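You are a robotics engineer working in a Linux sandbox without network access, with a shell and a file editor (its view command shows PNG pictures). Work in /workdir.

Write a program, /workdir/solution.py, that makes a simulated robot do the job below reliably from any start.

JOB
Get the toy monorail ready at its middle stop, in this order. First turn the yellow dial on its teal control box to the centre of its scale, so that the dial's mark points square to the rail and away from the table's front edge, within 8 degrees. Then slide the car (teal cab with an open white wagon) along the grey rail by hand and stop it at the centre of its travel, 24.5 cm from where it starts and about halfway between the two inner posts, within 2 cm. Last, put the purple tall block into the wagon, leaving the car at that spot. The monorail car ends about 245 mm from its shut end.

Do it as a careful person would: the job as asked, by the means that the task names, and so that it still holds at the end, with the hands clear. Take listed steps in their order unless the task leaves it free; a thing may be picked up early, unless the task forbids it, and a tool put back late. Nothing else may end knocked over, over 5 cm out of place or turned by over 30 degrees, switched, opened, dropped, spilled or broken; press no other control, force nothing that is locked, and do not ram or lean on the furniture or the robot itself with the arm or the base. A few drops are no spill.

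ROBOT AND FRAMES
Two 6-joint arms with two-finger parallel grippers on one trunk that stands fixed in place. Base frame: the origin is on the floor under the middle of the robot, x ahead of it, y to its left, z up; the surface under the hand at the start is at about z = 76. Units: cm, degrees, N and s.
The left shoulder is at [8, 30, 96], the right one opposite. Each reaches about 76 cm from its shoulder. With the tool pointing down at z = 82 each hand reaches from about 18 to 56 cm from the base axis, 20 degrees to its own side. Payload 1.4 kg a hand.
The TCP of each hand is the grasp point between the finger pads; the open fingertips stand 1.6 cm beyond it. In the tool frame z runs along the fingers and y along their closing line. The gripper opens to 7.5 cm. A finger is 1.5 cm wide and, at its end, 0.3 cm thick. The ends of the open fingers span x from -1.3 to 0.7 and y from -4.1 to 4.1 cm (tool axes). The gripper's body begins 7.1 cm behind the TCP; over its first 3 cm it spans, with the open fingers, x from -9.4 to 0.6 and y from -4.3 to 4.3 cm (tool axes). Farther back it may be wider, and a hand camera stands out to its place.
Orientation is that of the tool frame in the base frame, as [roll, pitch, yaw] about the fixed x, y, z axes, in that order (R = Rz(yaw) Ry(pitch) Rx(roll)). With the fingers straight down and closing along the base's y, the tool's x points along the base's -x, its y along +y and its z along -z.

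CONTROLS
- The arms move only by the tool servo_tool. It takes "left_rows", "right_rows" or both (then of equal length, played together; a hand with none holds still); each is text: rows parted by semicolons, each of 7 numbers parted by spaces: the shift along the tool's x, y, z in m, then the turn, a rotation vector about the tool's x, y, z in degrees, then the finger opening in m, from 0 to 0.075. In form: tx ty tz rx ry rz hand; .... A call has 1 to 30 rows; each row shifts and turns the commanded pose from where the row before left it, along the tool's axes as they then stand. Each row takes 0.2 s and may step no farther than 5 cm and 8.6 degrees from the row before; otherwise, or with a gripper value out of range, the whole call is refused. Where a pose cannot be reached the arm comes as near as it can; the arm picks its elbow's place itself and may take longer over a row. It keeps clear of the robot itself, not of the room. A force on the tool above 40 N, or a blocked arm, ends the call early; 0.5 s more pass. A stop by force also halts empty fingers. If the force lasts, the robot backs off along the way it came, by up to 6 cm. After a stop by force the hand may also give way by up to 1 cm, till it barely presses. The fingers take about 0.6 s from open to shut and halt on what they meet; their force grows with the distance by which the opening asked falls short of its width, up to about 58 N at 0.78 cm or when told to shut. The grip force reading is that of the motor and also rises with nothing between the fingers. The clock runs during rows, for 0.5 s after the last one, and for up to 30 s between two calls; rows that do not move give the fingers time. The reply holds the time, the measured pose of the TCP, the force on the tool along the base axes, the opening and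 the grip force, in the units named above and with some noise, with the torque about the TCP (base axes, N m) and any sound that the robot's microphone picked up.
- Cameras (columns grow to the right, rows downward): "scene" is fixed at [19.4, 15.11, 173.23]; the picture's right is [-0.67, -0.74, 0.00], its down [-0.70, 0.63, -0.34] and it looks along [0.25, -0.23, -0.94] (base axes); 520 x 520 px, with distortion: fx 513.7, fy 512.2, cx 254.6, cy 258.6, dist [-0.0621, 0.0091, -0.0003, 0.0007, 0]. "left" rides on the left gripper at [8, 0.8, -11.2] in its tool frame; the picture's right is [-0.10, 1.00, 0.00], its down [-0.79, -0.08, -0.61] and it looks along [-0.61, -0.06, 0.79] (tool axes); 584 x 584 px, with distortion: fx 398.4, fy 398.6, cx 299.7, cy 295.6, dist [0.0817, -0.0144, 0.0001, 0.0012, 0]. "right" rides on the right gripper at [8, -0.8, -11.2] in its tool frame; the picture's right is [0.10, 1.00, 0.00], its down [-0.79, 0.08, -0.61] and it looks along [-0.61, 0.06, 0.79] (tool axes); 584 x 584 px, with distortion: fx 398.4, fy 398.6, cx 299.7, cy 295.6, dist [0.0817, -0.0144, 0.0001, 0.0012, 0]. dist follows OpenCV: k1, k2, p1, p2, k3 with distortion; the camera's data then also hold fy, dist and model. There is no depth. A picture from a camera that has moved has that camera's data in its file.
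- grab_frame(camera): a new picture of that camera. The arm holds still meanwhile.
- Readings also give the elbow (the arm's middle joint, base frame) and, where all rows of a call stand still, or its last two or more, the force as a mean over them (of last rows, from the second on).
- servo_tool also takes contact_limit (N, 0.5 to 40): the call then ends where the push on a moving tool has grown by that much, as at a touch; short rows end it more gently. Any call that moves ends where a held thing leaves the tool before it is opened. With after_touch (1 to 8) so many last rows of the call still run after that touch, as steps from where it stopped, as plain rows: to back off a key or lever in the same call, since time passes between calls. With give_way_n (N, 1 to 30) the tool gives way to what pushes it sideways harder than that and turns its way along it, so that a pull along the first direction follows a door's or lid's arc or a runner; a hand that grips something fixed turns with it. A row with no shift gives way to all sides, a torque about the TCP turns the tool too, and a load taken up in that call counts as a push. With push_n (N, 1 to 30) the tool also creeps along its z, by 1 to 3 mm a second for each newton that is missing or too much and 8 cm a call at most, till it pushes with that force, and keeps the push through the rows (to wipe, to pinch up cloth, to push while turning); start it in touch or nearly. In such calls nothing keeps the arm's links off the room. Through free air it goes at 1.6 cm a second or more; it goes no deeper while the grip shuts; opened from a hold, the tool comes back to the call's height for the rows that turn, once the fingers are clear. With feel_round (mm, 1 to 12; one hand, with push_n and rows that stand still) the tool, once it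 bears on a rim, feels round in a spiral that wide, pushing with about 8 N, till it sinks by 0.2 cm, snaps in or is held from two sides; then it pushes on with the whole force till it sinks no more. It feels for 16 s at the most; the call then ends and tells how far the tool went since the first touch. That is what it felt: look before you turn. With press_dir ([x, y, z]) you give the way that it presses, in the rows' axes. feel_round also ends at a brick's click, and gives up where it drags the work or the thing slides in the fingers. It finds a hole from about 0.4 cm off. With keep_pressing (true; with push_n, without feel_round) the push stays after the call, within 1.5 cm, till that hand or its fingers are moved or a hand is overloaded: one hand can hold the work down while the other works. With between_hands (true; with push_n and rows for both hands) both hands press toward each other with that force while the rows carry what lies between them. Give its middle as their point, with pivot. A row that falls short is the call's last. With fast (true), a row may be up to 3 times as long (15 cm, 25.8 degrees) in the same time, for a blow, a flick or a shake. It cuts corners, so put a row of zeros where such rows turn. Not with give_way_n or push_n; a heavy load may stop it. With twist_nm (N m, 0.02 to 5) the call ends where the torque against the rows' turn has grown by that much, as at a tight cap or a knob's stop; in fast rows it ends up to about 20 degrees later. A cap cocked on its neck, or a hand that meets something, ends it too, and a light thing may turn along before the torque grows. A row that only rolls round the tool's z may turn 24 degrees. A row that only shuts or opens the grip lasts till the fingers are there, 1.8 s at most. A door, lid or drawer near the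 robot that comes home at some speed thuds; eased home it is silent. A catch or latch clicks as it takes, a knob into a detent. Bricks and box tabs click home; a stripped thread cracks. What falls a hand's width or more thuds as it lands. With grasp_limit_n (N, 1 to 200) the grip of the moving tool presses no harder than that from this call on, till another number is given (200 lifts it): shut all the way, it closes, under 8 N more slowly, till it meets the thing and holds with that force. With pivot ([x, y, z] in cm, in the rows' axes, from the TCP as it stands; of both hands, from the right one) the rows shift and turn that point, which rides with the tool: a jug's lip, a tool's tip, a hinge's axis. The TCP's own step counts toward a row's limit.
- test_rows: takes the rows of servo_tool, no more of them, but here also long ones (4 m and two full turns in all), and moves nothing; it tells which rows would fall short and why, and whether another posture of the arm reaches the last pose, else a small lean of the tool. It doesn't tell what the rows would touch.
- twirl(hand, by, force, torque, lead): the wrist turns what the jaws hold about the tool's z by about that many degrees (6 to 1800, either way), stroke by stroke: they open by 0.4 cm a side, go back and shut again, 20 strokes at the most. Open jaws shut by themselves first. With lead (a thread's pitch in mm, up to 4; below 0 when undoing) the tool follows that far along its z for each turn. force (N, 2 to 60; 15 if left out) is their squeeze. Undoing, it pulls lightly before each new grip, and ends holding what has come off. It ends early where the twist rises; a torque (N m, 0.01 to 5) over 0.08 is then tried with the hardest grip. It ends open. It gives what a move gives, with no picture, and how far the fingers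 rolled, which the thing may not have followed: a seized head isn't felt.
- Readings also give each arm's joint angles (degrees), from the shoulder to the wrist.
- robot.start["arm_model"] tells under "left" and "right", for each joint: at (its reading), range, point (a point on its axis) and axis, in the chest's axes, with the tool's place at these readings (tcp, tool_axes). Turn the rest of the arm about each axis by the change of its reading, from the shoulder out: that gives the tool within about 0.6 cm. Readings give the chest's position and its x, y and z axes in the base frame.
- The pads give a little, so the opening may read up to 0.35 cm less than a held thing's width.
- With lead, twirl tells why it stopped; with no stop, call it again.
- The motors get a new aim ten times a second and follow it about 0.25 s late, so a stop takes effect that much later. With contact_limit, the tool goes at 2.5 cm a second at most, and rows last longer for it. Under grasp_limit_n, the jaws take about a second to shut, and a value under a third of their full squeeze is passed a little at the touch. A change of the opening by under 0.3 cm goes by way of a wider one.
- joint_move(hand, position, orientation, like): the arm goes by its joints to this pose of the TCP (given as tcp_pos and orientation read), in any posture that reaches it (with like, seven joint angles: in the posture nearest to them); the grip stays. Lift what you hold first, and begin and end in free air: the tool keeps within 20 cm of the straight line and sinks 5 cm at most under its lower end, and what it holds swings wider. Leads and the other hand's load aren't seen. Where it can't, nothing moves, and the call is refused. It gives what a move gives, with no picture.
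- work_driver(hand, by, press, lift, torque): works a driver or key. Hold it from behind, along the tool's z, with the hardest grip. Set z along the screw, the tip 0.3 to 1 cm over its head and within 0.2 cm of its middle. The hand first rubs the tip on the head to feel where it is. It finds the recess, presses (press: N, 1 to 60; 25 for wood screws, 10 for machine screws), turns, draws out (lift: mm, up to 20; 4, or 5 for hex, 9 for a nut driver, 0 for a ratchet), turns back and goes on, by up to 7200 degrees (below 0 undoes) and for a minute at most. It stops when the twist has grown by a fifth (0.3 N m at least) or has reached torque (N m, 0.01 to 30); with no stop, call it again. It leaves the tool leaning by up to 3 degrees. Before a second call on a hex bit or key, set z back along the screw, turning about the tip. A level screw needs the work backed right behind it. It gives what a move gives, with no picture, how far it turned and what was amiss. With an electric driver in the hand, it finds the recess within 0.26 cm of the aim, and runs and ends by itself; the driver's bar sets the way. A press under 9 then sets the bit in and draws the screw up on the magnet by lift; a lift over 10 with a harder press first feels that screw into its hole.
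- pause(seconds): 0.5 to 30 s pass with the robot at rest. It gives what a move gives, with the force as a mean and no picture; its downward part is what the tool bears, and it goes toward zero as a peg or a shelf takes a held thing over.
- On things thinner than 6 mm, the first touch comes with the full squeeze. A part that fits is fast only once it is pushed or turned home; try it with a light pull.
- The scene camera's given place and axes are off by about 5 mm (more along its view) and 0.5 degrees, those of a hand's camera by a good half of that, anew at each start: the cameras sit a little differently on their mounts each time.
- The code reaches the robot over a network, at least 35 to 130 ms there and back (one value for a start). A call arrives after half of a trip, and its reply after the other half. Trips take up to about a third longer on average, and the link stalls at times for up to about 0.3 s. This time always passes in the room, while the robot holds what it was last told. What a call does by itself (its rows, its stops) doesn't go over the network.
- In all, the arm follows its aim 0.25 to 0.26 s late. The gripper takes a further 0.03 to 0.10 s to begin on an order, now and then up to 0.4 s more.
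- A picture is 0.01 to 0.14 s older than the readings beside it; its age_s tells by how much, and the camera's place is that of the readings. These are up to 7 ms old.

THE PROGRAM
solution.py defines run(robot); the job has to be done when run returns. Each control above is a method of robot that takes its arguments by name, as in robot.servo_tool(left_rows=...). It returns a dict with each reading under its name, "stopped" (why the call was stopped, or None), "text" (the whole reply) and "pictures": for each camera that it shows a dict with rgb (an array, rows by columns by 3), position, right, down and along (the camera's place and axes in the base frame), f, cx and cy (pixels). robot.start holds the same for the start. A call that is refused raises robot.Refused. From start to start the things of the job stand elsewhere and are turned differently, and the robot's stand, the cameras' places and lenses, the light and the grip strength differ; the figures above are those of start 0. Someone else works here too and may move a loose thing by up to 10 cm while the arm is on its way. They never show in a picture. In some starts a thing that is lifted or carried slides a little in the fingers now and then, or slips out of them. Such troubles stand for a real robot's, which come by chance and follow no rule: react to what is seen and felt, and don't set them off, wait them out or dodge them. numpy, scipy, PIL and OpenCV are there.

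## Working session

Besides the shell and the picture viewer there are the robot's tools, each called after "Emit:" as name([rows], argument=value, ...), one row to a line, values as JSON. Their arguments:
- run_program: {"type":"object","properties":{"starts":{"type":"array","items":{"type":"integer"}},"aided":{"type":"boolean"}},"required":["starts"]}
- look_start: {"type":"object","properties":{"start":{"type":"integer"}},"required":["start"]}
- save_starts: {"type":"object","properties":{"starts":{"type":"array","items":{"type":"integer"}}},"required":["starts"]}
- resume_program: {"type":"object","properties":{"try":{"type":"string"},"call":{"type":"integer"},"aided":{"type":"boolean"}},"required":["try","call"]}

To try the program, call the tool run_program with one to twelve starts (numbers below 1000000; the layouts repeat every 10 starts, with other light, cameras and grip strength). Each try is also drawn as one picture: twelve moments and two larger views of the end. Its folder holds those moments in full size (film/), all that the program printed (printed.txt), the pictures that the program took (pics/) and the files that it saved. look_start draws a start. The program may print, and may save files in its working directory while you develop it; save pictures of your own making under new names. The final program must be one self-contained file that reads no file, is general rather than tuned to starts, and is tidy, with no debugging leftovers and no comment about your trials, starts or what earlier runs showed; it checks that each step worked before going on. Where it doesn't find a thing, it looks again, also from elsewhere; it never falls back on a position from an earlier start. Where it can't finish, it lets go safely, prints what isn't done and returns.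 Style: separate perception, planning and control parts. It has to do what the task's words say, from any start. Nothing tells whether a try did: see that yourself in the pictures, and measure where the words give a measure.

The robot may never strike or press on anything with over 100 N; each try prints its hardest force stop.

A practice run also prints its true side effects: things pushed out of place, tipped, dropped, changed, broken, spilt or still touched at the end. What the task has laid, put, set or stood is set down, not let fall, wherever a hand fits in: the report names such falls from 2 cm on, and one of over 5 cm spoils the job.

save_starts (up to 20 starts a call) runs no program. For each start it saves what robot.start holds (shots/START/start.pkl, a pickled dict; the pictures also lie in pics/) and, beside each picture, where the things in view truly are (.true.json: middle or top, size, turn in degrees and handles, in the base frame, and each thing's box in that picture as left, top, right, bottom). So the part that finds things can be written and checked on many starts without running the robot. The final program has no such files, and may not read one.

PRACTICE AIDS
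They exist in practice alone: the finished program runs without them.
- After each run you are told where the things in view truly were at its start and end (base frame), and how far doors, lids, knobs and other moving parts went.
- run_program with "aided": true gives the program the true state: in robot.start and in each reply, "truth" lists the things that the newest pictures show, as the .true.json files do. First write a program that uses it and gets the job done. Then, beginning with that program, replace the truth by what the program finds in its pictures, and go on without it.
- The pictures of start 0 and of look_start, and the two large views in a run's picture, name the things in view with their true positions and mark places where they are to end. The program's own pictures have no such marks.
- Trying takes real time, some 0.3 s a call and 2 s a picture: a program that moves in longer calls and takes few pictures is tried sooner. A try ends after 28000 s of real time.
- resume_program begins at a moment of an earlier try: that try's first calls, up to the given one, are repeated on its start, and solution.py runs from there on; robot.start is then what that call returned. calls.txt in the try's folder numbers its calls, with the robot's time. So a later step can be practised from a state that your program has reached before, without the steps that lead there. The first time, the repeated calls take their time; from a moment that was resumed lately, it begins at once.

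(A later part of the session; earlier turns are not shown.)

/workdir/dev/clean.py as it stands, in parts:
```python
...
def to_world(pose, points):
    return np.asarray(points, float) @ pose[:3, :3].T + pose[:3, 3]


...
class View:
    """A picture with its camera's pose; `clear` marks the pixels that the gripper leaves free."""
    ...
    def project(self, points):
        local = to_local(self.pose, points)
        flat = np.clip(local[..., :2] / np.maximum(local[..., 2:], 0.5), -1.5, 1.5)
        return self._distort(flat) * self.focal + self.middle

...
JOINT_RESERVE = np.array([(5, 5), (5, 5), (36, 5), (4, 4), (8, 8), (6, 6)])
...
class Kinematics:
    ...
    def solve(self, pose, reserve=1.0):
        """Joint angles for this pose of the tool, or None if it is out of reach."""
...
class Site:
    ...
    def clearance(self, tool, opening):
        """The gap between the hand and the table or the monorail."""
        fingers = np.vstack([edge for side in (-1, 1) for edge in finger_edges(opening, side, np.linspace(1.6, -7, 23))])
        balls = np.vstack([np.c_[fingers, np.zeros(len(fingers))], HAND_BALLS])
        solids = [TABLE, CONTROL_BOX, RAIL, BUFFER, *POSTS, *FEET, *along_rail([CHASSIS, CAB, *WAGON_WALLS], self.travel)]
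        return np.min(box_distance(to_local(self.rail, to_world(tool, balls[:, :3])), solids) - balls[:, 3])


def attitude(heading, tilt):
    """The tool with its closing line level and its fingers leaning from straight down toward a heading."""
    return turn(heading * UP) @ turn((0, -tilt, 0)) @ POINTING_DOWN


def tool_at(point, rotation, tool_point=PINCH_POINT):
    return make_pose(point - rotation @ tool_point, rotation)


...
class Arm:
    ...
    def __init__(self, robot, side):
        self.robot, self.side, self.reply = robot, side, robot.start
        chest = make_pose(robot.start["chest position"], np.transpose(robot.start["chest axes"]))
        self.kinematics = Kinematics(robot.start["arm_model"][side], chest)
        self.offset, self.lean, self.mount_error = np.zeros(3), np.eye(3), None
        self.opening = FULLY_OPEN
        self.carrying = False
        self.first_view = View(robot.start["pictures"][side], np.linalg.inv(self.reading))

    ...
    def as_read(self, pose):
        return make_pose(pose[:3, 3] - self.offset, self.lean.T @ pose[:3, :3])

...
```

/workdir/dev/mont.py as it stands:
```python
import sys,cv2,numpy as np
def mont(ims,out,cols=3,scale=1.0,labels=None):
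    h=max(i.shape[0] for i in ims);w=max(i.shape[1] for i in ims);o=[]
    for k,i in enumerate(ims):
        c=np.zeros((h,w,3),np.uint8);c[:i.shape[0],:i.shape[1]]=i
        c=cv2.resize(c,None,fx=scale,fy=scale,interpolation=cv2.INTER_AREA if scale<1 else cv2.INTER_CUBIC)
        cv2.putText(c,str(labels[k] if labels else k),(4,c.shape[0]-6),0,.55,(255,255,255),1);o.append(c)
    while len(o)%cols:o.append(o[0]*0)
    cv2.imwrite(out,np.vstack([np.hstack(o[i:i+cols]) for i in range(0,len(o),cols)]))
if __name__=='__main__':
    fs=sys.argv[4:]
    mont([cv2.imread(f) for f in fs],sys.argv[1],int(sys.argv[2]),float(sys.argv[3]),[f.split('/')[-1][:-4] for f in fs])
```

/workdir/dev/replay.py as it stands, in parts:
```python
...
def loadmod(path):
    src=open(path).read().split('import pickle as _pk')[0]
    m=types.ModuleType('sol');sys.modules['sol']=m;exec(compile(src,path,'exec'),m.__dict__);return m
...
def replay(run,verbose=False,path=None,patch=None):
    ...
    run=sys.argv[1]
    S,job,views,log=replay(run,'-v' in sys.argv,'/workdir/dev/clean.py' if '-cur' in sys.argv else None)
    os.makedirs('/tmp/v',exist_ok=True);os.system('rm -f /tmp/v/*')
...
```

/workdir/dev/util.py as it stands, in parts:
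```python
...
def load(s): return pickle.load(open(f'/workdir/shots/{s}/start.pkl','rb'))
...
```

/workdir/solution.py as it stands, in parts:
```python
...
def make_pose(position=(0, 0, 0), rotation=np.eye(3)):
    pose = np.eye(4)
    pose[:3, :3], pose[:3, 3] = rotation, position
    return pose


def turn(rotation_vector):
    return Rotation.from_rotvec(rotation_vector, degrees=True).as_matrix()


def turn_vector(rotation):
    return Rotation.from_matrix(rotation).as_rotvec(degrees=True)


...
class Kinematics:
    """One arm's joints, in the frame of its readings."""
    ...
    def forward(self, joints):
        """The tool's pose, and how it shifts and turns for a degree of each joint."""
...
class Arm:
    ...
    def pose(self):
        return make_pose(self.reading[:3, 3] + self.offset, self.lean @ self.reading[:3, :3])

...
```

View /workdir/dev/a.png

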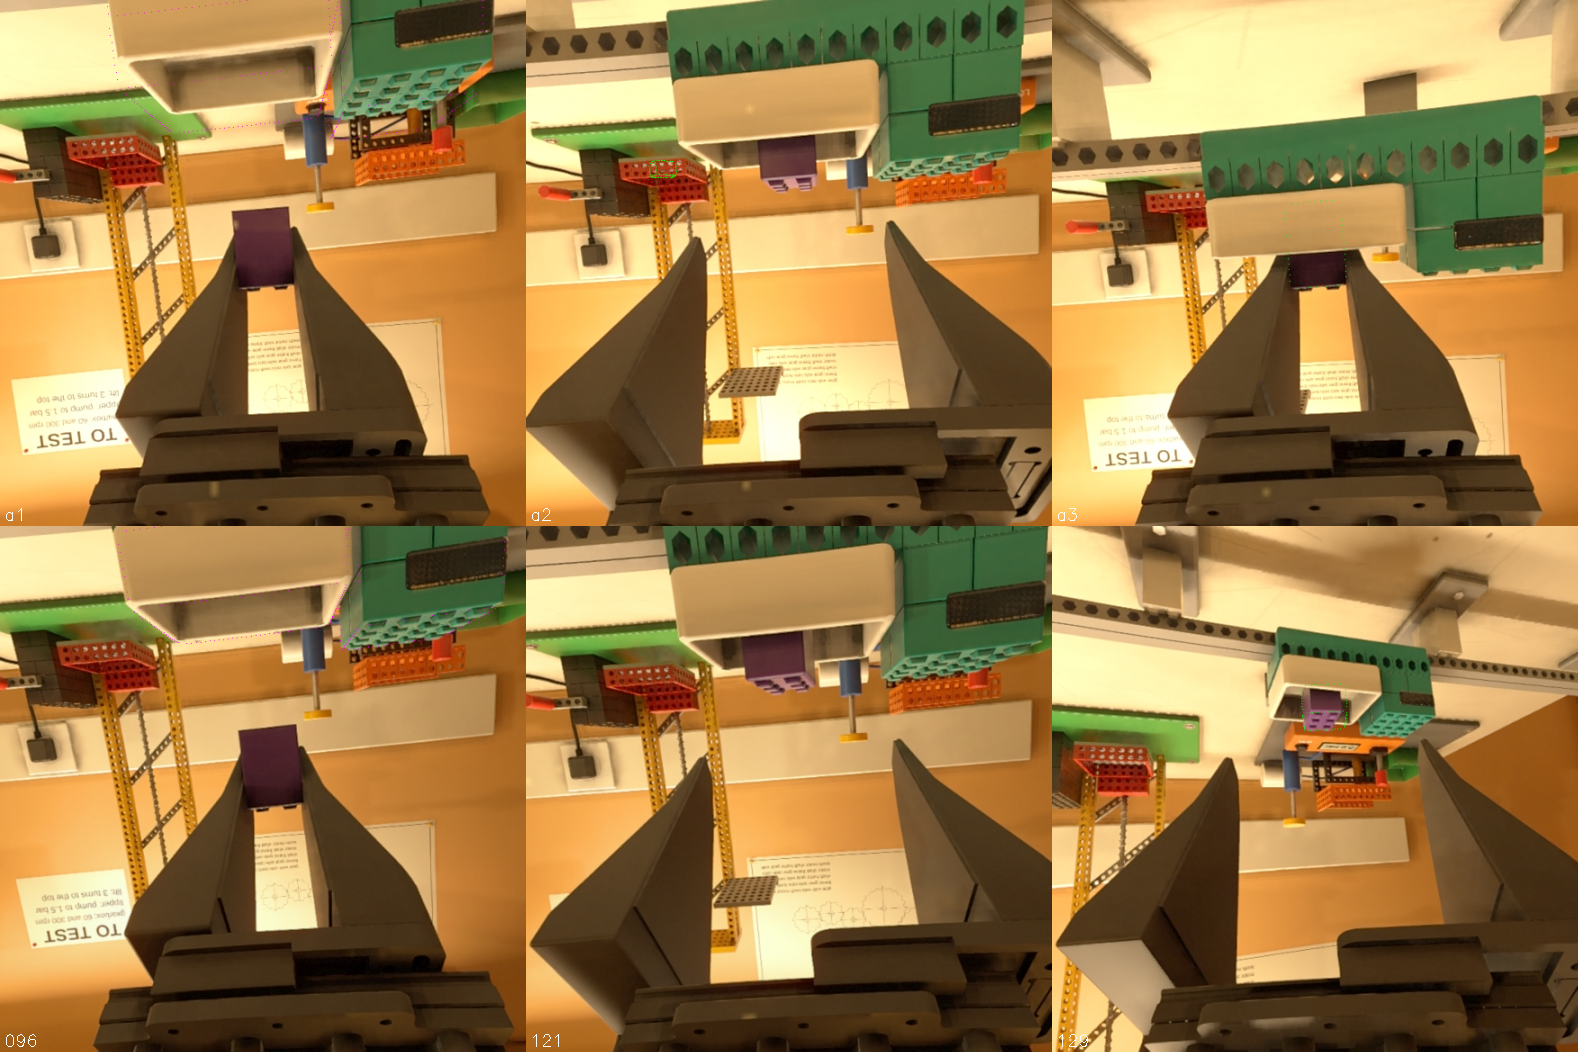

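```bash
cd /workdir && cat > dev/t5.py <<'EOF'
import sys;sys.path.insert(0,'dev')
from replay import *
S=loadmod('runs/006_start0/solution.py')
from scipy.spatial.transform import Rotation as Rot
from scipy.optimize import least_squares
def rd(o,side='left'): return S.make_pose(o[side+'_tcp_pos'],Rot.from_euler('xyz',o[side+'_orientation'],degrees=True).as_matrix())
def ik(K,pose,q):
    w=np.array([1,1,1,.3,.3,.3])
    for _ in range(12):
        t,J=K.forward(q);e=w*np.r_[pose[:3,3]-t[:3,3],S.turn_vector(pose[:3,:3]@t[:3,:3].T)]
        if np.linalg.norm(e)<1e-5:break
        d=np.linalg.lstsq(J*w[:,None],e,rcond=None)[0];q=q+d*min(1,10/np.abs(d).max())
    return q
def data(run,side='left'):
    log=pickle.load(open(run+'/log.pkl','rb'));st=log[0][2]
    K=S.Kinematics(st['arm_model'][side],S.make_pose(st['chest position'],np.transpose(st['chest axes'])))
    D=np.eye(4);out=[(0,D,rd(st,side),np.array(st[side+'_joint angles'])[K.moving],st,{})]
    for i,(m,k,o) in enumerate(log):
        if m=='servo_tool' and side+'_rows' in k:
            if o['stopped']:break
            for row in k[side+'_rows'].split(';'):
                v=np.array(row.split(),float);D=D@S.make_pose(v[:3]*100,S.turn(v[3:6]))
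            out.append((i,D,rd(o,side),np.array(o[side+'_joint angles'])[K.moving],o,k))
    return K,out
if __name__=='__main__':
    K,out=data(sys.argv[1])
    print(out[5][4]['text'])
    for i,D,M,q,o,k in out[:70]:
        C=out[0][2]@D
        print(i,(M-C)[:3,3],S.turn_vector(M[:3,:3]@C[:3,:3].T),ik(K,M,q)-ik(K,C,q),np.round(q[:4],0))
EOF
python3 dev/t5.py runs/006_start0 | sed 's/  */ /g'
```

```text
time: 44.1
left_tcp_pos: [45.24, -12.38, 92.46]
left_orientation: [-179.7, 34.2, 134.7]
left_wrist_force: [-8.0, 10.8, -3.2]
left_moment: [-0.07, -0.01, -0.05]
left_width: 7.52
left_finger_force: 0.1
left_joint angles: [47.3, 52.0, 0.0, 45.9, 47.8, 90.8, 1.6]
left_elbow: [21.17, 13.07, 111.97]
right_tcp_pos: [16.39, -48.12, 95.49]
right_orientation: [-179.4, -0.9, 123.5]
right_wrist_force: [2.2, -1.7, 1.0]
right_moment: [0.04, 0.01, -0.04]
right_width: 7.46
right_finger_force: 0.0
right_joint angles: [-59.1, -3.1, 0.0, 113.5, 70.5, 90.6, -2.6]
right_elbow: [6.39, -30.38, 122.5]
left joints allow a turn about the tool's z of: [120.0, -120.0]
chest position: [-0.0, -0.01, 96.0]
chest axes: [[1.0, 0.0, 0.0], [0.0, 1.0, 0.0], [0.0, 0.0, 1.0]]
0 [0. 0. 0.] [0. 0. 0.] [0. 0. 0. 0. 0. 0.] [-0. 27. 93. 60.]
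1 [-0.27 -0. -0.76] [-0. 1.1 -0.1] [ 0.01 0.81 0.78 -0.49 0.01 -0.09] [-0. 26. 90. 64.]
2 [0.24 0.09 0.05] [ 0.07 0.02 -0.5 ] [ 0.5 0.38 -0.45 0.02 0.05 -0. ] [-60. -6. 114. 71.]
3 [0.32 0.02 0.18] [-0.04 -0.38 -0.4 ] [ 0.46 0.21 -0.62 0.25 -0.35 0.05] [-60. -6. 115. 71.]
28 [-0.03 0.23 0.28] [0.13 0.02 0.05] [-0.12 -0.48 0.19 0.39 0.02 -0.09] [47. 52. 47. 48.]
29 [0.03 0.3 0.32] [-0.19 0.06 0.25] [-0.27 -0.83 0.83 -0.1 -0.16 0.08] [47. 52. 46. 48.]
31 [0.08 0.25 0.37] [-0.33 -0.08 0.05] [-0.3 -0.86 0.84 -0.28 -0.28 -0.11] [47. 52. 46. 48.]
32 [0.18 0.03 0.82] [-0.63 -0.49 0.58] [-0.11 -0.8 -0.03 0.04 0.23 0.41] [48. 54. 51. 37.]
33 [ 0.13 -0.03 0.73] [-0.65 -0.46 0.58] [-0.04 -0.75 0.08 -0.11 0.25 0.49] [48. 54. 52. 36.]
35 [0.22 0.07 1. ] [-0.65 -0.26 0.15] [-0.28 -0.74 -0.63 0.71 -0.26 0.04] [48. 54. 53. 36.]
36 [0.1 0.12 0.63] [-0.25 -0.26 0.03] [-0.15 -0.71 0.04 0.31 -0.05 -0.12] [49. 54. 54. 34.]
37 [0.19 0.02 0.93] [-0.39 -0.69 -0.09] [-0.1 -0.85 -0.2 0.28 0.09 -0.31] [49. 54. 55. 33.]
38 [0.24 0.03 0.77] [-0.5 -0.69 -0.16] [-0.18 -0.84 0.18 -0.19 -0.05 -0.38] [48. 55. 55. 32.]
39 [ 0.1 -0.04 0.79] [-0.43 -0.44 -0.19] [-0.05 -0.72 -0.18 0.28 -0.11 -0.22] [49. 55. 56. 32.]
40 [0.09 0.05 0.64] [-0.28 -0.13 -0.01] [-0.14 -0.53 -0.34 0.58 -0.16 -0.07] [48. 55. 56. 32.]
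41 [-0.07 -0.2 0.38] [-0.46 0.12 0.14] [ 0.1 -0.15 -0.5 0.41 -0.18 0.44] [46. 55. 56. 31.]
43 [-0.24 -0.26 0.69] [-0.71 -0.32 0.18] [ 0.32 -1.09 0.78 -0.42 0.07 0.57] [44. 55. 56. 31.]
45 [-0.16 -0.34 0.65] [-0.42 -0.45 -0.14] [ 0.35 -0.78 0.25 -0.1 0.07 0.21] [37. 59. 50. 35.]
47 [-0.14 -0.27 0.52] [-0.17 -0.19 -0.14] [ 0.29 -0.46 -0.19 0.37 0.05 0.15] [30. 59. 52. 31.]
49 [-0.07 -0.3 0.6 ] [-0.36 -0.21 0.15] [ 0.27 -0.53 -0.14 0.2 0.1 0.5 ] [24. 62. 47. 30.]
51 [-0. -0.4 0.26] [-0.18 0.41 0.12] [ 0.32 0.75 -2.14 1.55 0.07 0.56] [22. 62. 48. 27.]
53 [ 0. 0.18 -0.94] [0.32 1.07 0.11] [-0.19 1.5 -1.3 0.9 -0.13 0.01] [22. 62. 52. 25.]
54 [0.38 0.02 0.47] [-0.43 -0.75 0.1 ] [-0.18 0.4 -1.36 0.1 -0.14 0.01] [22. 60. 36. 41.]
55 [0.43 0.3 0.06] [ 0.23 -0.21 -0.49] [ 0.59 0.76 -0.78 -0.29 -0.07 0.1 ] [-61. -10. 115. 71.]
56 [0.17 0.19 0.1 ] [ 0.02 0.65 -0.4 ] [ 0.64 0.81 -0.87 0.33 0.59 0.22] [-61. -10. 117. 71.]
59 [0.17 0.12 0.12] [ 0. 0.43 -0.31] [ 0.56 0.59 -0.74 0.34 0.39 0.24] [-61. -11. 117. 71.]
60 [0.07 0.12 0.27] [-0.21 -0.05 -0.06] [-0.23 0. -0.61 0.49 -0.26 -0.24] [16. 45. 55. 65.]
61 [0.2 0.03 0.45] [-0.45 -0.61 -0.12] [-0.19 -0.39 -0.31 -0.02 -0.33 -0.24] [16. 45. 60. 60.]
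63 [0.05 0.08 0.21] [-0.39 -0.42 -0.22] [-0.2 -0.6 0.59 -0.52 -0.35 -0.34] [16. 45. 56. 64.]
64 [ 0.07 0.11 -0.65] [ 0.16 1.14 -0.4 ] [-0.33 0.98 -0.53 0.38 -0.7 -0.47] [24. 30. 91. 21.]
65 [ 0.27 -0.09 0.42] [-0.51 -0.44 -0.19] [-0.16 -0.31 -0.35 -0.02 -0.44 -0.11] [ 24. 36. 100. 4.]
66 [ 0.29 -0.13 0.64] [-0.68 -0.88 0.08] [-0.07 -0.63 -0.17 -0.17 -0.19 0.2 ] [ 24. 36. 100. 4.]
68 [ 0.27 -0.13 0.62] [-0.62 -0.85 0.16] [-0.03 -0.59 -0.2 -0.08 -0.09 0.28] [ 24. 36. 101. 4.]
69 [ 0.26 -0.22 0.59] [-0.11 -0.62 -0. ] [ 0.18 -0.38 -0.59 0.38 0.23 0.06] [ 23. 38. 101. 2.]
70 [ 0.23 -0.12 0.69] [ 0.13 -0.41 -0.07] [ 0.1 -0.61 -0.57 0.75 0.24 -0.17] [ 23. 41. 103. -3.]
71 [ 0.18 -0.02 0.52] [ 0.46 0.07 -0.1 ] [ 0.05 -0.38 -0.82 1.25 0.27 -0.35] [ 23. 42. 103. -4.]
72 [ 0.38 -0.19 0.7 ] [ 0.14 -0.52 -0.36] [ 0.08 -0.49 -0.75 0.53 0.08 -0.51] [ 23. 43. 103. -7.]
73 [ 0.45 -0.26 0.75] [-0.19 -0.79 -0.46] [ 0.05 -0.57 -0.58 0.09 -0.15 -0.48] [ 23. 43. 103. -6.]
74 [ 0.33 -0.17 0.53] [-0.08 -0.41 -0.25] [ 0.02 -0.34 -0.64 0.42 -0.08 -0.28] [ 23. 43. 103. -6.]
75 [-0.35 0.05 -0.97] [ 0.31 1.08 -0.26] [ 0.03 1. 0.31 -0.25 -0.26 -0.11] [ 23. 39. 103. 0.]
77 [ 0.08 -0.02 0.64] [-0.03 -0.56 -0.46] [-0.05 -0.14 -0.92 0.65 -0.27 -0.48] [18. 59. 40. 33.]
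80 [ 0.06 -0.04 0.62] [-0.3 -0.24 0.17] [-0.01 -0.25 -0.7 0.55 -0.03 0.27] [18. 61. 42. 32.]
83 [-0.07 -0.17 0.58] [ 0.29 -0.04 0.13] [ 0.29 -0.09 -1.22 1.32 0.5 0.1 ] [17. 62. 42. 31.]
84 [-0.01 -0.19 0.33] [ 0.39 -0.18 0.12] [ 0.32 0.03 -0.84 0.74 0.62 0.01] [17. 62. 43. 30.]
85 [ 0.05 -0.21 0.08] [ 0.48 -0.32 0.11] [ 0.35 0.17 -0.5 0.18 0.72 -0.07] [17. 62. 43. 30.]
86 [ 0.08 -0.19 0.12] [ 0.16 -0.3 0.06] [ 0.24 0.22 -0.6 0.13 0.38 0.04] [17. 62. 42. 31.]
87 [-0.05 -0.18 0.11] [ 0.15 0.28 -0.12] [ 0.19 0.47 -1.33 1.17 0.09 0. ] [17. 62. 44. 30.]
88 [-0.15 -0.18 -0.09] [ 0.09 0.62 -0.25] [ 0.15 0.53 -1.14 1.23 -0.14 0. ] [17. 62. 46. 27.]
89 [-0.18 -0.07 -0.3 ] [ 0.11 0.87 -0.13] [ 0.06 0.63 -0.98 1.19 -0.15 0.06] [17. 62. 46. 27.]
90 [ 0.04 -0.13 0.06] [-0.16 0.23 -0.1 ] [ 0.05 0.52 -1.19 0.8 -0.19 0.13] [17. 62. 47. 26.]
91 [ 0.07 -0.2 0.08] [-0.23 0.12 -0.16] [ 0.08 0.55 -1.22 0.67 -0.23 0.14] [17. 62. 47. 26.]
94 [ 0.08 -0.13 0.03] [-0.23 0.12 -0.06] [ 0.03 0.5 -1. 0.49 -0.2 0.17] [17. 62. 47. 26.]
95 [ 0. -0.1 -0.36] [-0.17 0.35 -0.1 ] [ 0.02 0.59 -0.41 0.07 -0.25 0.13] [17. 61. 41. 33.]
96 [ 0.05 -0.09 -0.04] [-0.11 0.14 -0.08] [ 0.03 0.53 -0.94 0.49 -0.14 0.07] [17. 61. 40. 33.]
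99 [ 0.18 -0.23 1. ] [-0.43 -1.02 -0.14] [ 0.12 -0.21 -1.24 0.33 -0.09 0.07] [17. 61. 35. 38.]
100 [0.39 0.31 0.16] [ 0.09 -0.39 -0.55] [ 0.32 0.76 -1.04 0.01 -0.3 -0.22] [-60. -8. 114. 71.]
101 [0.3 0.18 0.19] [-0.16 0.53 -0.48] [ 0.76 1.04 -1.26 0.62 0.39 0.27] [-60. -8. 115. 71.]
```

```bash
cd /workdir && python3 dev/replay.py runs/007_start7 -v | sed 's/  */ /g' | cut -c1-165 | awk '$1>=81 && $1<=101'; python3 - <<'EOF' | sed 's/  */ /g'
import sys;sys.path.insert(0,'dev')
import t5
from t5 import *
log=pickle.load(open('runs/007_start7/log.pkl','rb'));st=log[0][2];side='left'
K=S.Kinematics(st['arm_model'][side],S.make_pose(st['chest position'],np.transpose(st['chest axes'])))
C=rd(st)
for i,(m,k,o) in enumerate(log):
    if 'left_rows' in k or m=='pause':
        for row in k.get('left_rows','0 0 0 0 0 0 0').split(';'):
            v=np.array(row.split(),float);C=C@S.make_pose(v[:3]*100,S.turn(v[3:6]))
        M=rd(o);q=np.array(o['left_joint angles'])[K.moving]
        if 80<i<105: print(i,C[:3,3],(M-C)[:3,3],ik(K,M,q)-ik(K,C,q),q[:4],o['left_finger_force'],o['left_moment'],o['left_wrist_force'])
EOF
```

```text
 81 106.5 l load_block>pick_block>lower>settle>move p[34.45 14.37 2.44] e[ 0.24 -0.05 0.22] r[-0.37 -0.27 -0.02] F[ 2.2 -2.7 1.1] w3.99 
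 82 108.5 l load_block>pick_block>set_fingers p[34.29 14.32 2.35] e[-0.16 -0.05 -0.09] r[-0.07 0.09 0.03] F[-1.7 2.5 1.9] w1.95 
 83 109.5 l load_block>pick_block>move p[33.86 14.81 4.59] e[-0.6 0.67 -1.63] r[ 1.14 1.15 -0.1 ] F[ 2.8 -3. -3.7] w1.95 
 84 fit purple [3. 2. 3.] at [33.74 14.17 3.53] rot [ -2.97 -0.81 -103.45] match 0.90
 85 112.4 l load_block>place_block>move p[36.65 0.22 16.28] e[-0.34 0.19 3.47] r[-2.22 -1.57 -0.02] F[-8. 14.4 -2.7] w1.95 
 86 find_near teal [10.96 5. 5.3 ] at [25.46 -0.65 1.79] rot [-0.54 -0.48 -1.62] match 0.89
 87 fit purple [3. 2. 3.] at [35.21 0.6 13.4 ] rot [ -0.78 -1.61 -81.75] match 0.48
 88 113.8 l load_block>place_block>settle>move p[35.98 0.59 13.85] e[-0.23 -0.18 0.95] r[-0.79 -0.98 1.17] F[-3.8 6.2 1.4] w1.95 
 89 114.8 l load_block>place_block>settle>move p[35.71 0.84 11.97] e[-0.52 0.13 -1.01] r[0.46 0.23 0.56] F[-4.8 7.4 -3.7] w1.95 stopped in row 1 (left hand): the for
 90 116.4 l load_block>place_block>settle>move p[35.53 1.13 11.05] e[-0.18 0.3 -0.92] r[ 1.08 0.72 -0.08] F[-10. 17.7 -7.3] w1.95 
 91 fit purple [3. 2. 3.] at [35.6 0.48 9.52] rot [ -0.13 0.92 -84.52] match 0.95
 92 119.1 l load_block>place_block>move p[36.99 0.03 19.86] e[ 0.43 -0.64 5.45] r[-5.82 -3.67 -0.08] F[-1.2 4.1 2.1] w1.95 
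 93 find_near teal [10.96 5. 5.3 ] at [24.01 0. 0. ] rot [0. 0. 0.] match 0.00
 94 fit purple [3. 2. 3.] at [37.13 -0.89 18.27] rot [ -7.26 -12.72 -84.31] match 0.96
 95 122.2 l load_block>place_block>move p[35.82 1.12 13.62] e[-0.03 0.03 -1.25] r[1.08 0.65 0.21] F[-3.5 9.3 -1.5] w1.95 
 96 find_near teal [10.96 5. 5.3 ] at [23.51 0.56 -0.67] rot [0.5 0.82 0.24] match 0.89
 97 fit purple [3. 2. 3.] at [36.14 0.27 12.71] rot [ -1.55 -3.29 -74.08] match 0.72
 98 123.4 l load_block>place_block>settle>move p[36.22 0.61 13.38] e[-0.11 0.13 -0.34] r[ 0.9 0.26 -0.1 ] F[-4.8 9.7 -0.8] w1.95 
 99 124.2 l load_block>place_block>settle>move p[36.28 0.49 13.68] e[-0.12 0.08 -0.05] r[0.3 0.28 0.29] F[-1.8 5.5 -0.2] w1.95 
100 124.9 l load_block>place_block>settle>move p[36.48 0.42 13.9 ] e[ 0.1 -0. 0.16] r[-0.04 -0.03 0.31] F[-7.6 11.4 -2.5] w1.95 
101 125.7 l load_block>place_block>settle>move p[36.43 0.36 13.94] e[ 0.06 -0.07 0.18] r[-0.15 -0.04 0.12] F[-3.9 5.8 -0.5] w1.95 
81 [57.51 17.79 79.04] [0.23 0.17 0.64] [-0.22 -0.68 -0.24 0.51 -0.09 -0.22] [ 4.5 45.3 97.6 -4. ] 0.1 [0.11, 0.04, 0.01] [3.5, -0.3, 1.1]
82 [57.51 17.79 79.04] [0.15 0.02 0.55] [-0.05 -0.66 0.07 0. -0.06 0.05] [ 4.7 45.3 97.8 -4.4] 26.1 [0.03, -0.01, 0.06] [-3.0, 0.5, 1.9]
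83 [57.43 17.79 82.93] [-0.42 0.06 -1.1 ] [-0.09 1. 0.65 -0.6 -0.25 0.02] [ 4.7 41.9 96.8 2.1] 26.5 [-0.02, -0.02, -0.01] [4.1, -0.1, -3.7]
85 [69.08 9.57 92.54] [0.28 0.03 0.98] [-0.16 -1.2 1.18 -1.65 -0.3 -0.07] [14.7 61.5 36.2 30.1] 26.5 [-0.01, -0.09, -0.1] [-15.9, 4.4, -2.7]
88 [70.05 10. 91.12] [ 0.12 -0.24 1.85] [ 0.41 -1.74 0.73 -2.18 1.21 0.89] [14.4 70.5 18.9 39.3] 26.6 [0.02, -0.08, 0.07] [-7.1, 1.6, 1.4]
89 [70.21 10.25 90.26] [-0.4 -0.51 0.83] [ 0.83 -10.29 20.06 -12.54 1.84 1.57] [14.3 69.4 24.4 36.7] 26.4 [-0.02, -0.01, 0.03] [-8.6, 1.8, -3.7]
90 [70.21 10.25 90.26] [-0.74 -0.43 -0.09] [ 0.83 -9.81 20.3 -12.07 1.79 1.56] [14.3 69.4 25.8 36.7] 26.4 [-0.01, -0.04, -0.03] [-19.6, 5.3, -7.3]
92 [71. 10.61 93.69] [ 0.28 -0.52 5.29] [ 0.67 -14.08 21.29 -15.74 1.59 1.38] [12.9 59.4 34.4 24.9] 26.3 [-0.03, -0.12, -0.12] [-3.8, 2.0, 2.1]
95 [69.3 10.77 88.75] [ 0.38 -0.75 3.99] [ 0.95 -9.94 14.51 -11.64 2.04 1.56] [15.3 60.2 40.5 25.9] 26.3 [0.0, -0.11, -0.09] [-9.1, 4.0, -1.5]
98 [69.55 10.82 88. ] [ 0.22 -0.74 3.66] [ 1.02 -8.93 12.72 -9.93 2.19 1.36] [15.2 61.1 41.1 24.9] 26.5 [-0.01, -0.08, 0.02] [-10.3, 3.4, -0.8]
99 [69.82 10.78 88.35] [ 0.08 -0.75 3.61] [ 1.11 -8.87 12.52 -9.46 2.44 1.64] [15.2 61.1 40.7 24.7] 26.3 [0.0, 0.01, 0.01] [-5.2, 2.6, -0.2]
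100 [69.93 10.81 88.41] [ 0.16 -0.68 3.77] [ 1.06 -8.68 11.87 -9.09 2.65 1.81] [15.1 61. 40.7 24.3] 26.5 [-0.04, -0.07, 0.07] [-13.4, 2.6, -2.5]
101 [69.84 10.74 88.27] [ 0.25 -0.69 3.95] [ 1.06 -8.26 10.73 -8.55 2.7 1.93] [15.1 61.1 40.5 24.3] 25.8 [0.03, -0.01, 0.06] [-6.9, 1.3, -0.5]
104 [69.18 11.14 86.22] [ 0.39 -0.76 2.66] [ 1.06 -5.65 7.87 -7.41 2.46 1.69] [14.9 62. 44.7 21.7] 26.3 [-0.01, 0.03, 0.06] [3.4, -0.8, -1.1]
```

```bash
cd /workdir && python3 dev/replay.py runs/007_start2 -v | sed 's/  */ /g' | cut -c1-165 | awk '$1>=50' | grep -v "park\|lower" | head -28; python3 - <<'EOF' | sed 's/  */ /g'
import sys;sys.path.insert(0,'dev')
from replay import *
S,job,views,log=replay('runs/007_start2')
arm=job.arms[0];K=arm.kinematics;site=job.site
print(K.points,K.limits.T,K.rest,K.rest_pose[:3,3],arm.offset,S.turn_vector(arm.lean))
S.JOINT_RESERVE[2,0]=1
w=S.to_world(site.car,np.mean(S.WAGON_HOLD,0)+S.UP)
for skew in (0,10,20,30):
    print(skew,[(t,(lambda q: None if q is None else int(q[2]))(K.solve(arm.as_read(S.tool_at(w+h*S.UP,S.attitude(site.facing+skew,t)))))) for t in range(50,91,5) for h in (0,3)])
print([(t,round(site.clearance(S.tool_at(w,S.attitude(site.facing,t)),2.7),2)) for t in range(50,91,5)])
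for j3 in range(0,60,5):
    q=K.rest.copy();q[2]=j3;t,J=K.forward(q);print(j3,round(np.linalg.svd(J*np.array([1,1,1,.3,.3,.3])[:,None])[1][-1],4),end='; ')
EOF
```

```text
The dial stands -0.2 degrees from the centre of its scale.
 50 find_near teal [10.96 5. 5.3 ] at [10.37 -0.04 -0.04] rot [-0.23 -0.15 0.19] match 0.90
 51 72.5 l slide_car>push_car>move p[24.86 -0.02 8.83] e[ 0.06 0.01 -0.05] r[ 0.38 -0.37 -0.08] F[ 0.9 -3.6 0.4] w0.02 
 52 find_near teal [10.96 5. 5.3 ] at [16.45 0.09 -0.03] rot [ 0.54 0.01 -0.07] match 0.89
 53 76.5 l slide_car>push_car>move p[30.86 0.1 8.71] e[-0.05 0.02 -0.01] r[-0.28 -0.41 0.17] F[-2.6 4.2 1.8] w0.02 
 54 find_near teal [10.96 5. 5.3 ] at [22.78 0.72 -0.08] rot [ 1.3 0.09 -0.94] match 0.87
 55 79.0 l slide_car>push_car>move p[32.57 0.2 8.12] e[ 0. 0.05 -0.4 ] r[0.26 0.71 0.04] F[ 2.3 -4.5 0.3] w0.02 
 56 find_near teal [10.96 5. 5.3 ] at [24.76 0.38 -0.03] rot [ 0.79 -0.15 -0.33] match 0.88
 57 80.0 l slide_car>push_car>move p[32.02 0.19 7.07] e[ 0.45 0.23 -1.03] r[ 0.59 0.19 -0.06] F[ 6.7 -11.6 -2.7] w0.02 
The car stands 24.5 cm from its shut end.
 62 spot_block purple [3. 2. 3.] at [43.13 15.8 1.5 ] rot [ 0. 0. 44.19] match 0.00
 63 90.8 l load_block>seek_block>set_fingers p[24.36 69.82 19.88] e[-0.07 -0. -0.04] r[0.07 0.13 0.09] F[ 1.7 0.7 -0.2] w7.49 
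 64 94.6 l load_block>seek_block>travel p[37.14 23.25 15.26] e[-1.37 0.06 -2.42] r[ 0.24 0.16 -0. ] F[-4.9 7.4 -0.8] w7.49 
 65 95.4 l load_block>seek_block>travel>settle>move p[37.55 22.86 13.92] e[ 0.04 -0.14 0.41] r[-0.58 -0.57 0.16] F[0. 0. 2.4] w7.49 
 66 measure_block purple [3. 2. 3.] at [43.23 14.22 1.12] rot [-0.48 0.28 47.79] match 0.92
 67 97.0 l load_block>pick_block>travel>rise>move p[37.37 23. 14.21] e[-0.15 0.08 -0.79] r[ 0.55 0.43 -0.01] F[-3.1 4.2 -1.6] w7.49 
 68 100.2 l load_block>pick_block>travel p[43.01 14.57 14.64] e[ 0.13 -0.26 -0.92] r[ 0.82 0.15 -0.46] F[ 1. -1.1 0.5] w7.49 
 69 101.7 l load_block>pick_block>travel>settle>move p[42.89 14.43 7.8 ] e[-0.08 0.15 1.03] r[-0.81 -0.34 0.08] F[-1.8 1.6 2.4] w7.49 
 70 102.5 l load_block>pick_block>travel>settle>move p[42.84 14.55 7.13] e[ 0.07 -0.06 0.38] r[-0.47 -0.11 0.06] F[-0.2 -0.5 1.9] w7.49 
 71 measure_block purple [3. 3. 2.] at [43.78 14.33 0.68] rot [-0.41 0.48 46.37] match 0.86
 72 104.6 l load_block>pick_block>set_fingers p[42.79 14.56 7.1 ] e[-0.04 0.01 -0.03] r[-0.07 -0.07 0. ] F[ 1. -0.1 1.8] w4.99 
 73 105.7 l load_block>pick_block>move p[42.86 14.88 4.8 ] e[-0.49 0.17 -0.62] r[0.45 0.5 0.14] F[-4.4 4.1 1.5] w4.99 
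 77 111.2 l load_block>pick_block>set_fingers p[43.36 14.78 1.46] e[-0.01 -0. -0.04] r[ 0.02 -0.02 0.09] F[-2.8 2.7 2.2] w2.94 
 78 112.2 l load_block>pick_block>move p[43.44 14.69 4.51] e[ 0.25 -0.29 -0.9 ] r[ 0.1 -0.14 -0.07] F[ 1.7 -2.4 -2.8] w2.94 
 79 fit purple [3. 3. 2.] at [43.56 14.67 3.76] rot [ -0.67 -2.13 -44.39] match 0.84
load_block, attempt 1: the wagon is out of reach
 80 fit purple [3. 3. 2.] at [43.51 14.71 3.75] rot [ -0.99 -3.27 -44.3 ] match 0.84
load_block, attempt 2: the wagon is out of reach
The dial stands -0.2 degrees from the centre of its scale.
The car stands 24.5 cm from its shut end.
load_block, attempt 1: the wagon is out of reach
load_block, attempt 2: the wagon is out of reach
load_block, attempt 3: the wagon is out of reach
load_block, attempt 4: the wagon is out of reach
load_block, attempt 5: the wagon is out of reach
load_block, attempt 6: the wagon is out of reach
Not done: loading the block
[[ 6.01 30. 91.91]
 [ 8.01 30. 96. ]
 [ 19.82 30.05 119.61]
 [ 44.08 30.13 112.68]
 [ 48.01 30.15 105.28]
 [ 44.06 30.16 101.76]] [[-148. -88. 2. -88. 2. -118.]
 [ 173. 118. 175. 88. 178. 118.]] [-0.2 26.59 93.11 60.42 90.35 -0.3 ] [39.63 30.24 88.66] [ 0.21 -1.36 0.63] [-0.87 -3.12 1.18]
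0 [(50, None), (50, None), (55, None), (55, None), (60, None), (60, None), (65, None), (65, None), (70, 35), (70, 32), (75, 46), (75, 44), (80, 52), (80, 52), (85, 56), (85, 56), (90, 58), (90, 59)]
10 [(50, None), (50, None), (55, None), (55, None), (60, None), (60, None), (65, 35), (65, 31), (70, 48), (70, 46), (75, 56), (75, 55), (80, 61), (80, 61), (85, 64), (85, 65), (90, 66), (90, 67)]
20 [(50, None), (50, None), (55, None), (55, None), (60, 23), (60, None), (65, 43), (65, 40), (70, 53), (70, 52), (75, 60), (75, 60), (80, 65), (80, 65), (85, 68), (85, 69), (90, 70), (90, 71)]
30 [(50, None), (50, None), (55, None), (55, None), (60, 27), (60, None), (65, 45), (65, 42), (70, 55), (70, 53), (75, 62), (75, 61), (80, 66), (80, 66), (85, 70), (85, 70), (90, 71), (90, 73)]
[(50, np.float64(0.96)), (55, np.float64(0.82)), (60, np.float64(0.65)), (65, np.float64(0.5)), (70, np.float64(0.36)), (75, np.float64(0.17)), (80, np.float64(-0.05)), (85, np.float64(-1.35)), (90, np.float64(-2.57))]
0 0.0264; 5 0.0166; 10 0.007; 15 0.0023; 20 0.0114; 25 0.0202; 30 0.0289; 35 0.0373; 40 0.0456; 45 0.0537; 50 0.0616; 55 0.0695; 
```

```bash
cd /workdir && cat > dev/collect.py <<'EOF'
"""collect.py RUN...: stores each run's views (picture, pose, context, fits) in dev/views/NAME.pkl"""
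import sys,os,io,contextlib;sys.path.insert(0,'/workdir/dev')
from replay import *
os.makedirs('dev/views',exist_ok=True)
for run in sys.argv[1:]:
    f='dev/views/'+os.path.basename(run.rstrip('/'))+'.pkl'
    if os.path.exists(f): continue
    with contextlib.redirect_stdout(io.StringIO()): S,job,views,log=replay(run)
    pickle.dump([dict(v.info,pic=log[v.info['i']][2]['pictures'][v.info['side']],cam=v.pose,clear=np.packbits(v.clear),s=[(s.shape.colour,s.shape.size,s.pose,s.match) for s in v.s]) for v in views],open(f,'wb'))
EOF
python3 dev/collect.py runs/006* runs/007*; cat > dev/vw.py <<'EOF'
import sys,glob;sys.path.insert(0,'/workdir/dev')
from replay import *
S=loadmod('/workdir/dev/clean.py')
def views(pat='*',ctx=''):
    for f in sorted(glob.glob(f'/workdir/dev/views/{pat}.pkl')):
        for d in pickle.load(open(f,'rb')):
            if re.search(ctx,d['ctx']):
                v=S.View(d['pic']);v.pose=d['cam'];v.clear=np.unpackbits(d['clear'])[:v.clear.size].reshape(v.clear.shape)>0
                d['name']=f.split('start')[1][:-4]+':'+str(d['i']);yield d,v
def crop(im,c,r):
    im=np.pad(im,((r,r),(r,r),(0,0)));x,y=np.clip(np.round(c).astype(int),0,len(im)-2*r-1);return im[y:y+2*r,x:x+2*r,::-1].copy()
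def gam(v,g=.6): return (255*(v.rgb/255)**g).astype(np.uint8)
def edge(v,col,im=None):
    im=gam(v) if im is None else im;m=v.masks[col];im[m^S.ndimage.binary_erosion(m)]=(0,255,0);return im
EOF
python3 - <<'EOF'
import sys;sys.path.insert(0,'dev')
from vw import *
ims=[];L=[]
for d,v in views('*','sight_load|sight_block'):
    if d['s'] and (d['s'][0][3]<0.8 or len(ims)%5==0):
        c=v.project(d['s'][0][2][:3,3]);ims.append(crop(edge(v,'purple'),c,90));L.append(f"{d['name']} {d['s'][0][3]:.2f}")
        x,y=c.astype(int);print(L[-1],v.rgb[y-3:y+3,x-3:x+3].mean((0,1)).round(),v.balanced[y-3:y+3,x-3:x+3].mean((0,1)).round(),end=' | ')
mont(ims[:32],'dev/a.png',8,1,L)
EOF
```

```text
0:62 0.92 [125.  76.  75.] [ 91.  76. 136.] | 0:76 0.67 [41. 15. 15.] [30. 15. 27.] | 0:79 0.70 [54. 20. 22.] [39. 20. 41.] | 0:82 0.73 [54. 19. 22.] [38. 19. 43.] | 0:93 0.53 [32. 13.  9.] [23. 13. 18.] | 0:98 0.95 [54. 24. 22.] [38. 24. 42.] | 5:92 0.71 [24.  8.  9.] [19.  8. 15.] | 1:88 0.57 [71. 29. 29.] [49. 29. 58.] | 1:109 0.38 [165. 111.  50.] [117. 111.  99.] | 1:115 0.64 [138.  41.  14.] [96. 41. 28.] | 1:122 0.68 [153.  45.  16.] [108.  45.  31.] | 3:99 0.61 [57. 24. 24.] [40. 24. 50.] | 4:100 0.64 [51. 17. 22.] [36. 17. 44.] | 4:115 0.48 [95. 68. 42.] [68. 68. 82.] | 4:129 0.75 [74. 31. 38.] [53. 31. 69.] | 6:63 0.91 [86. 51. 54.] [63. 51. 98.] | 6:95 0.66 [42. 15. 16.] [31. 15. 29.] | 7:87 0.48 [141.  72.  16.] [103.  72.  30.] | 7:97 0.72 [49. 17. 21.] [37. 17. 39.] | 7:113 0.57 [40. 16. 18.] [30. 16. 32.] | 7:118 0.92 [55. 24. 25.] [41. 24. 47.] | 
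```

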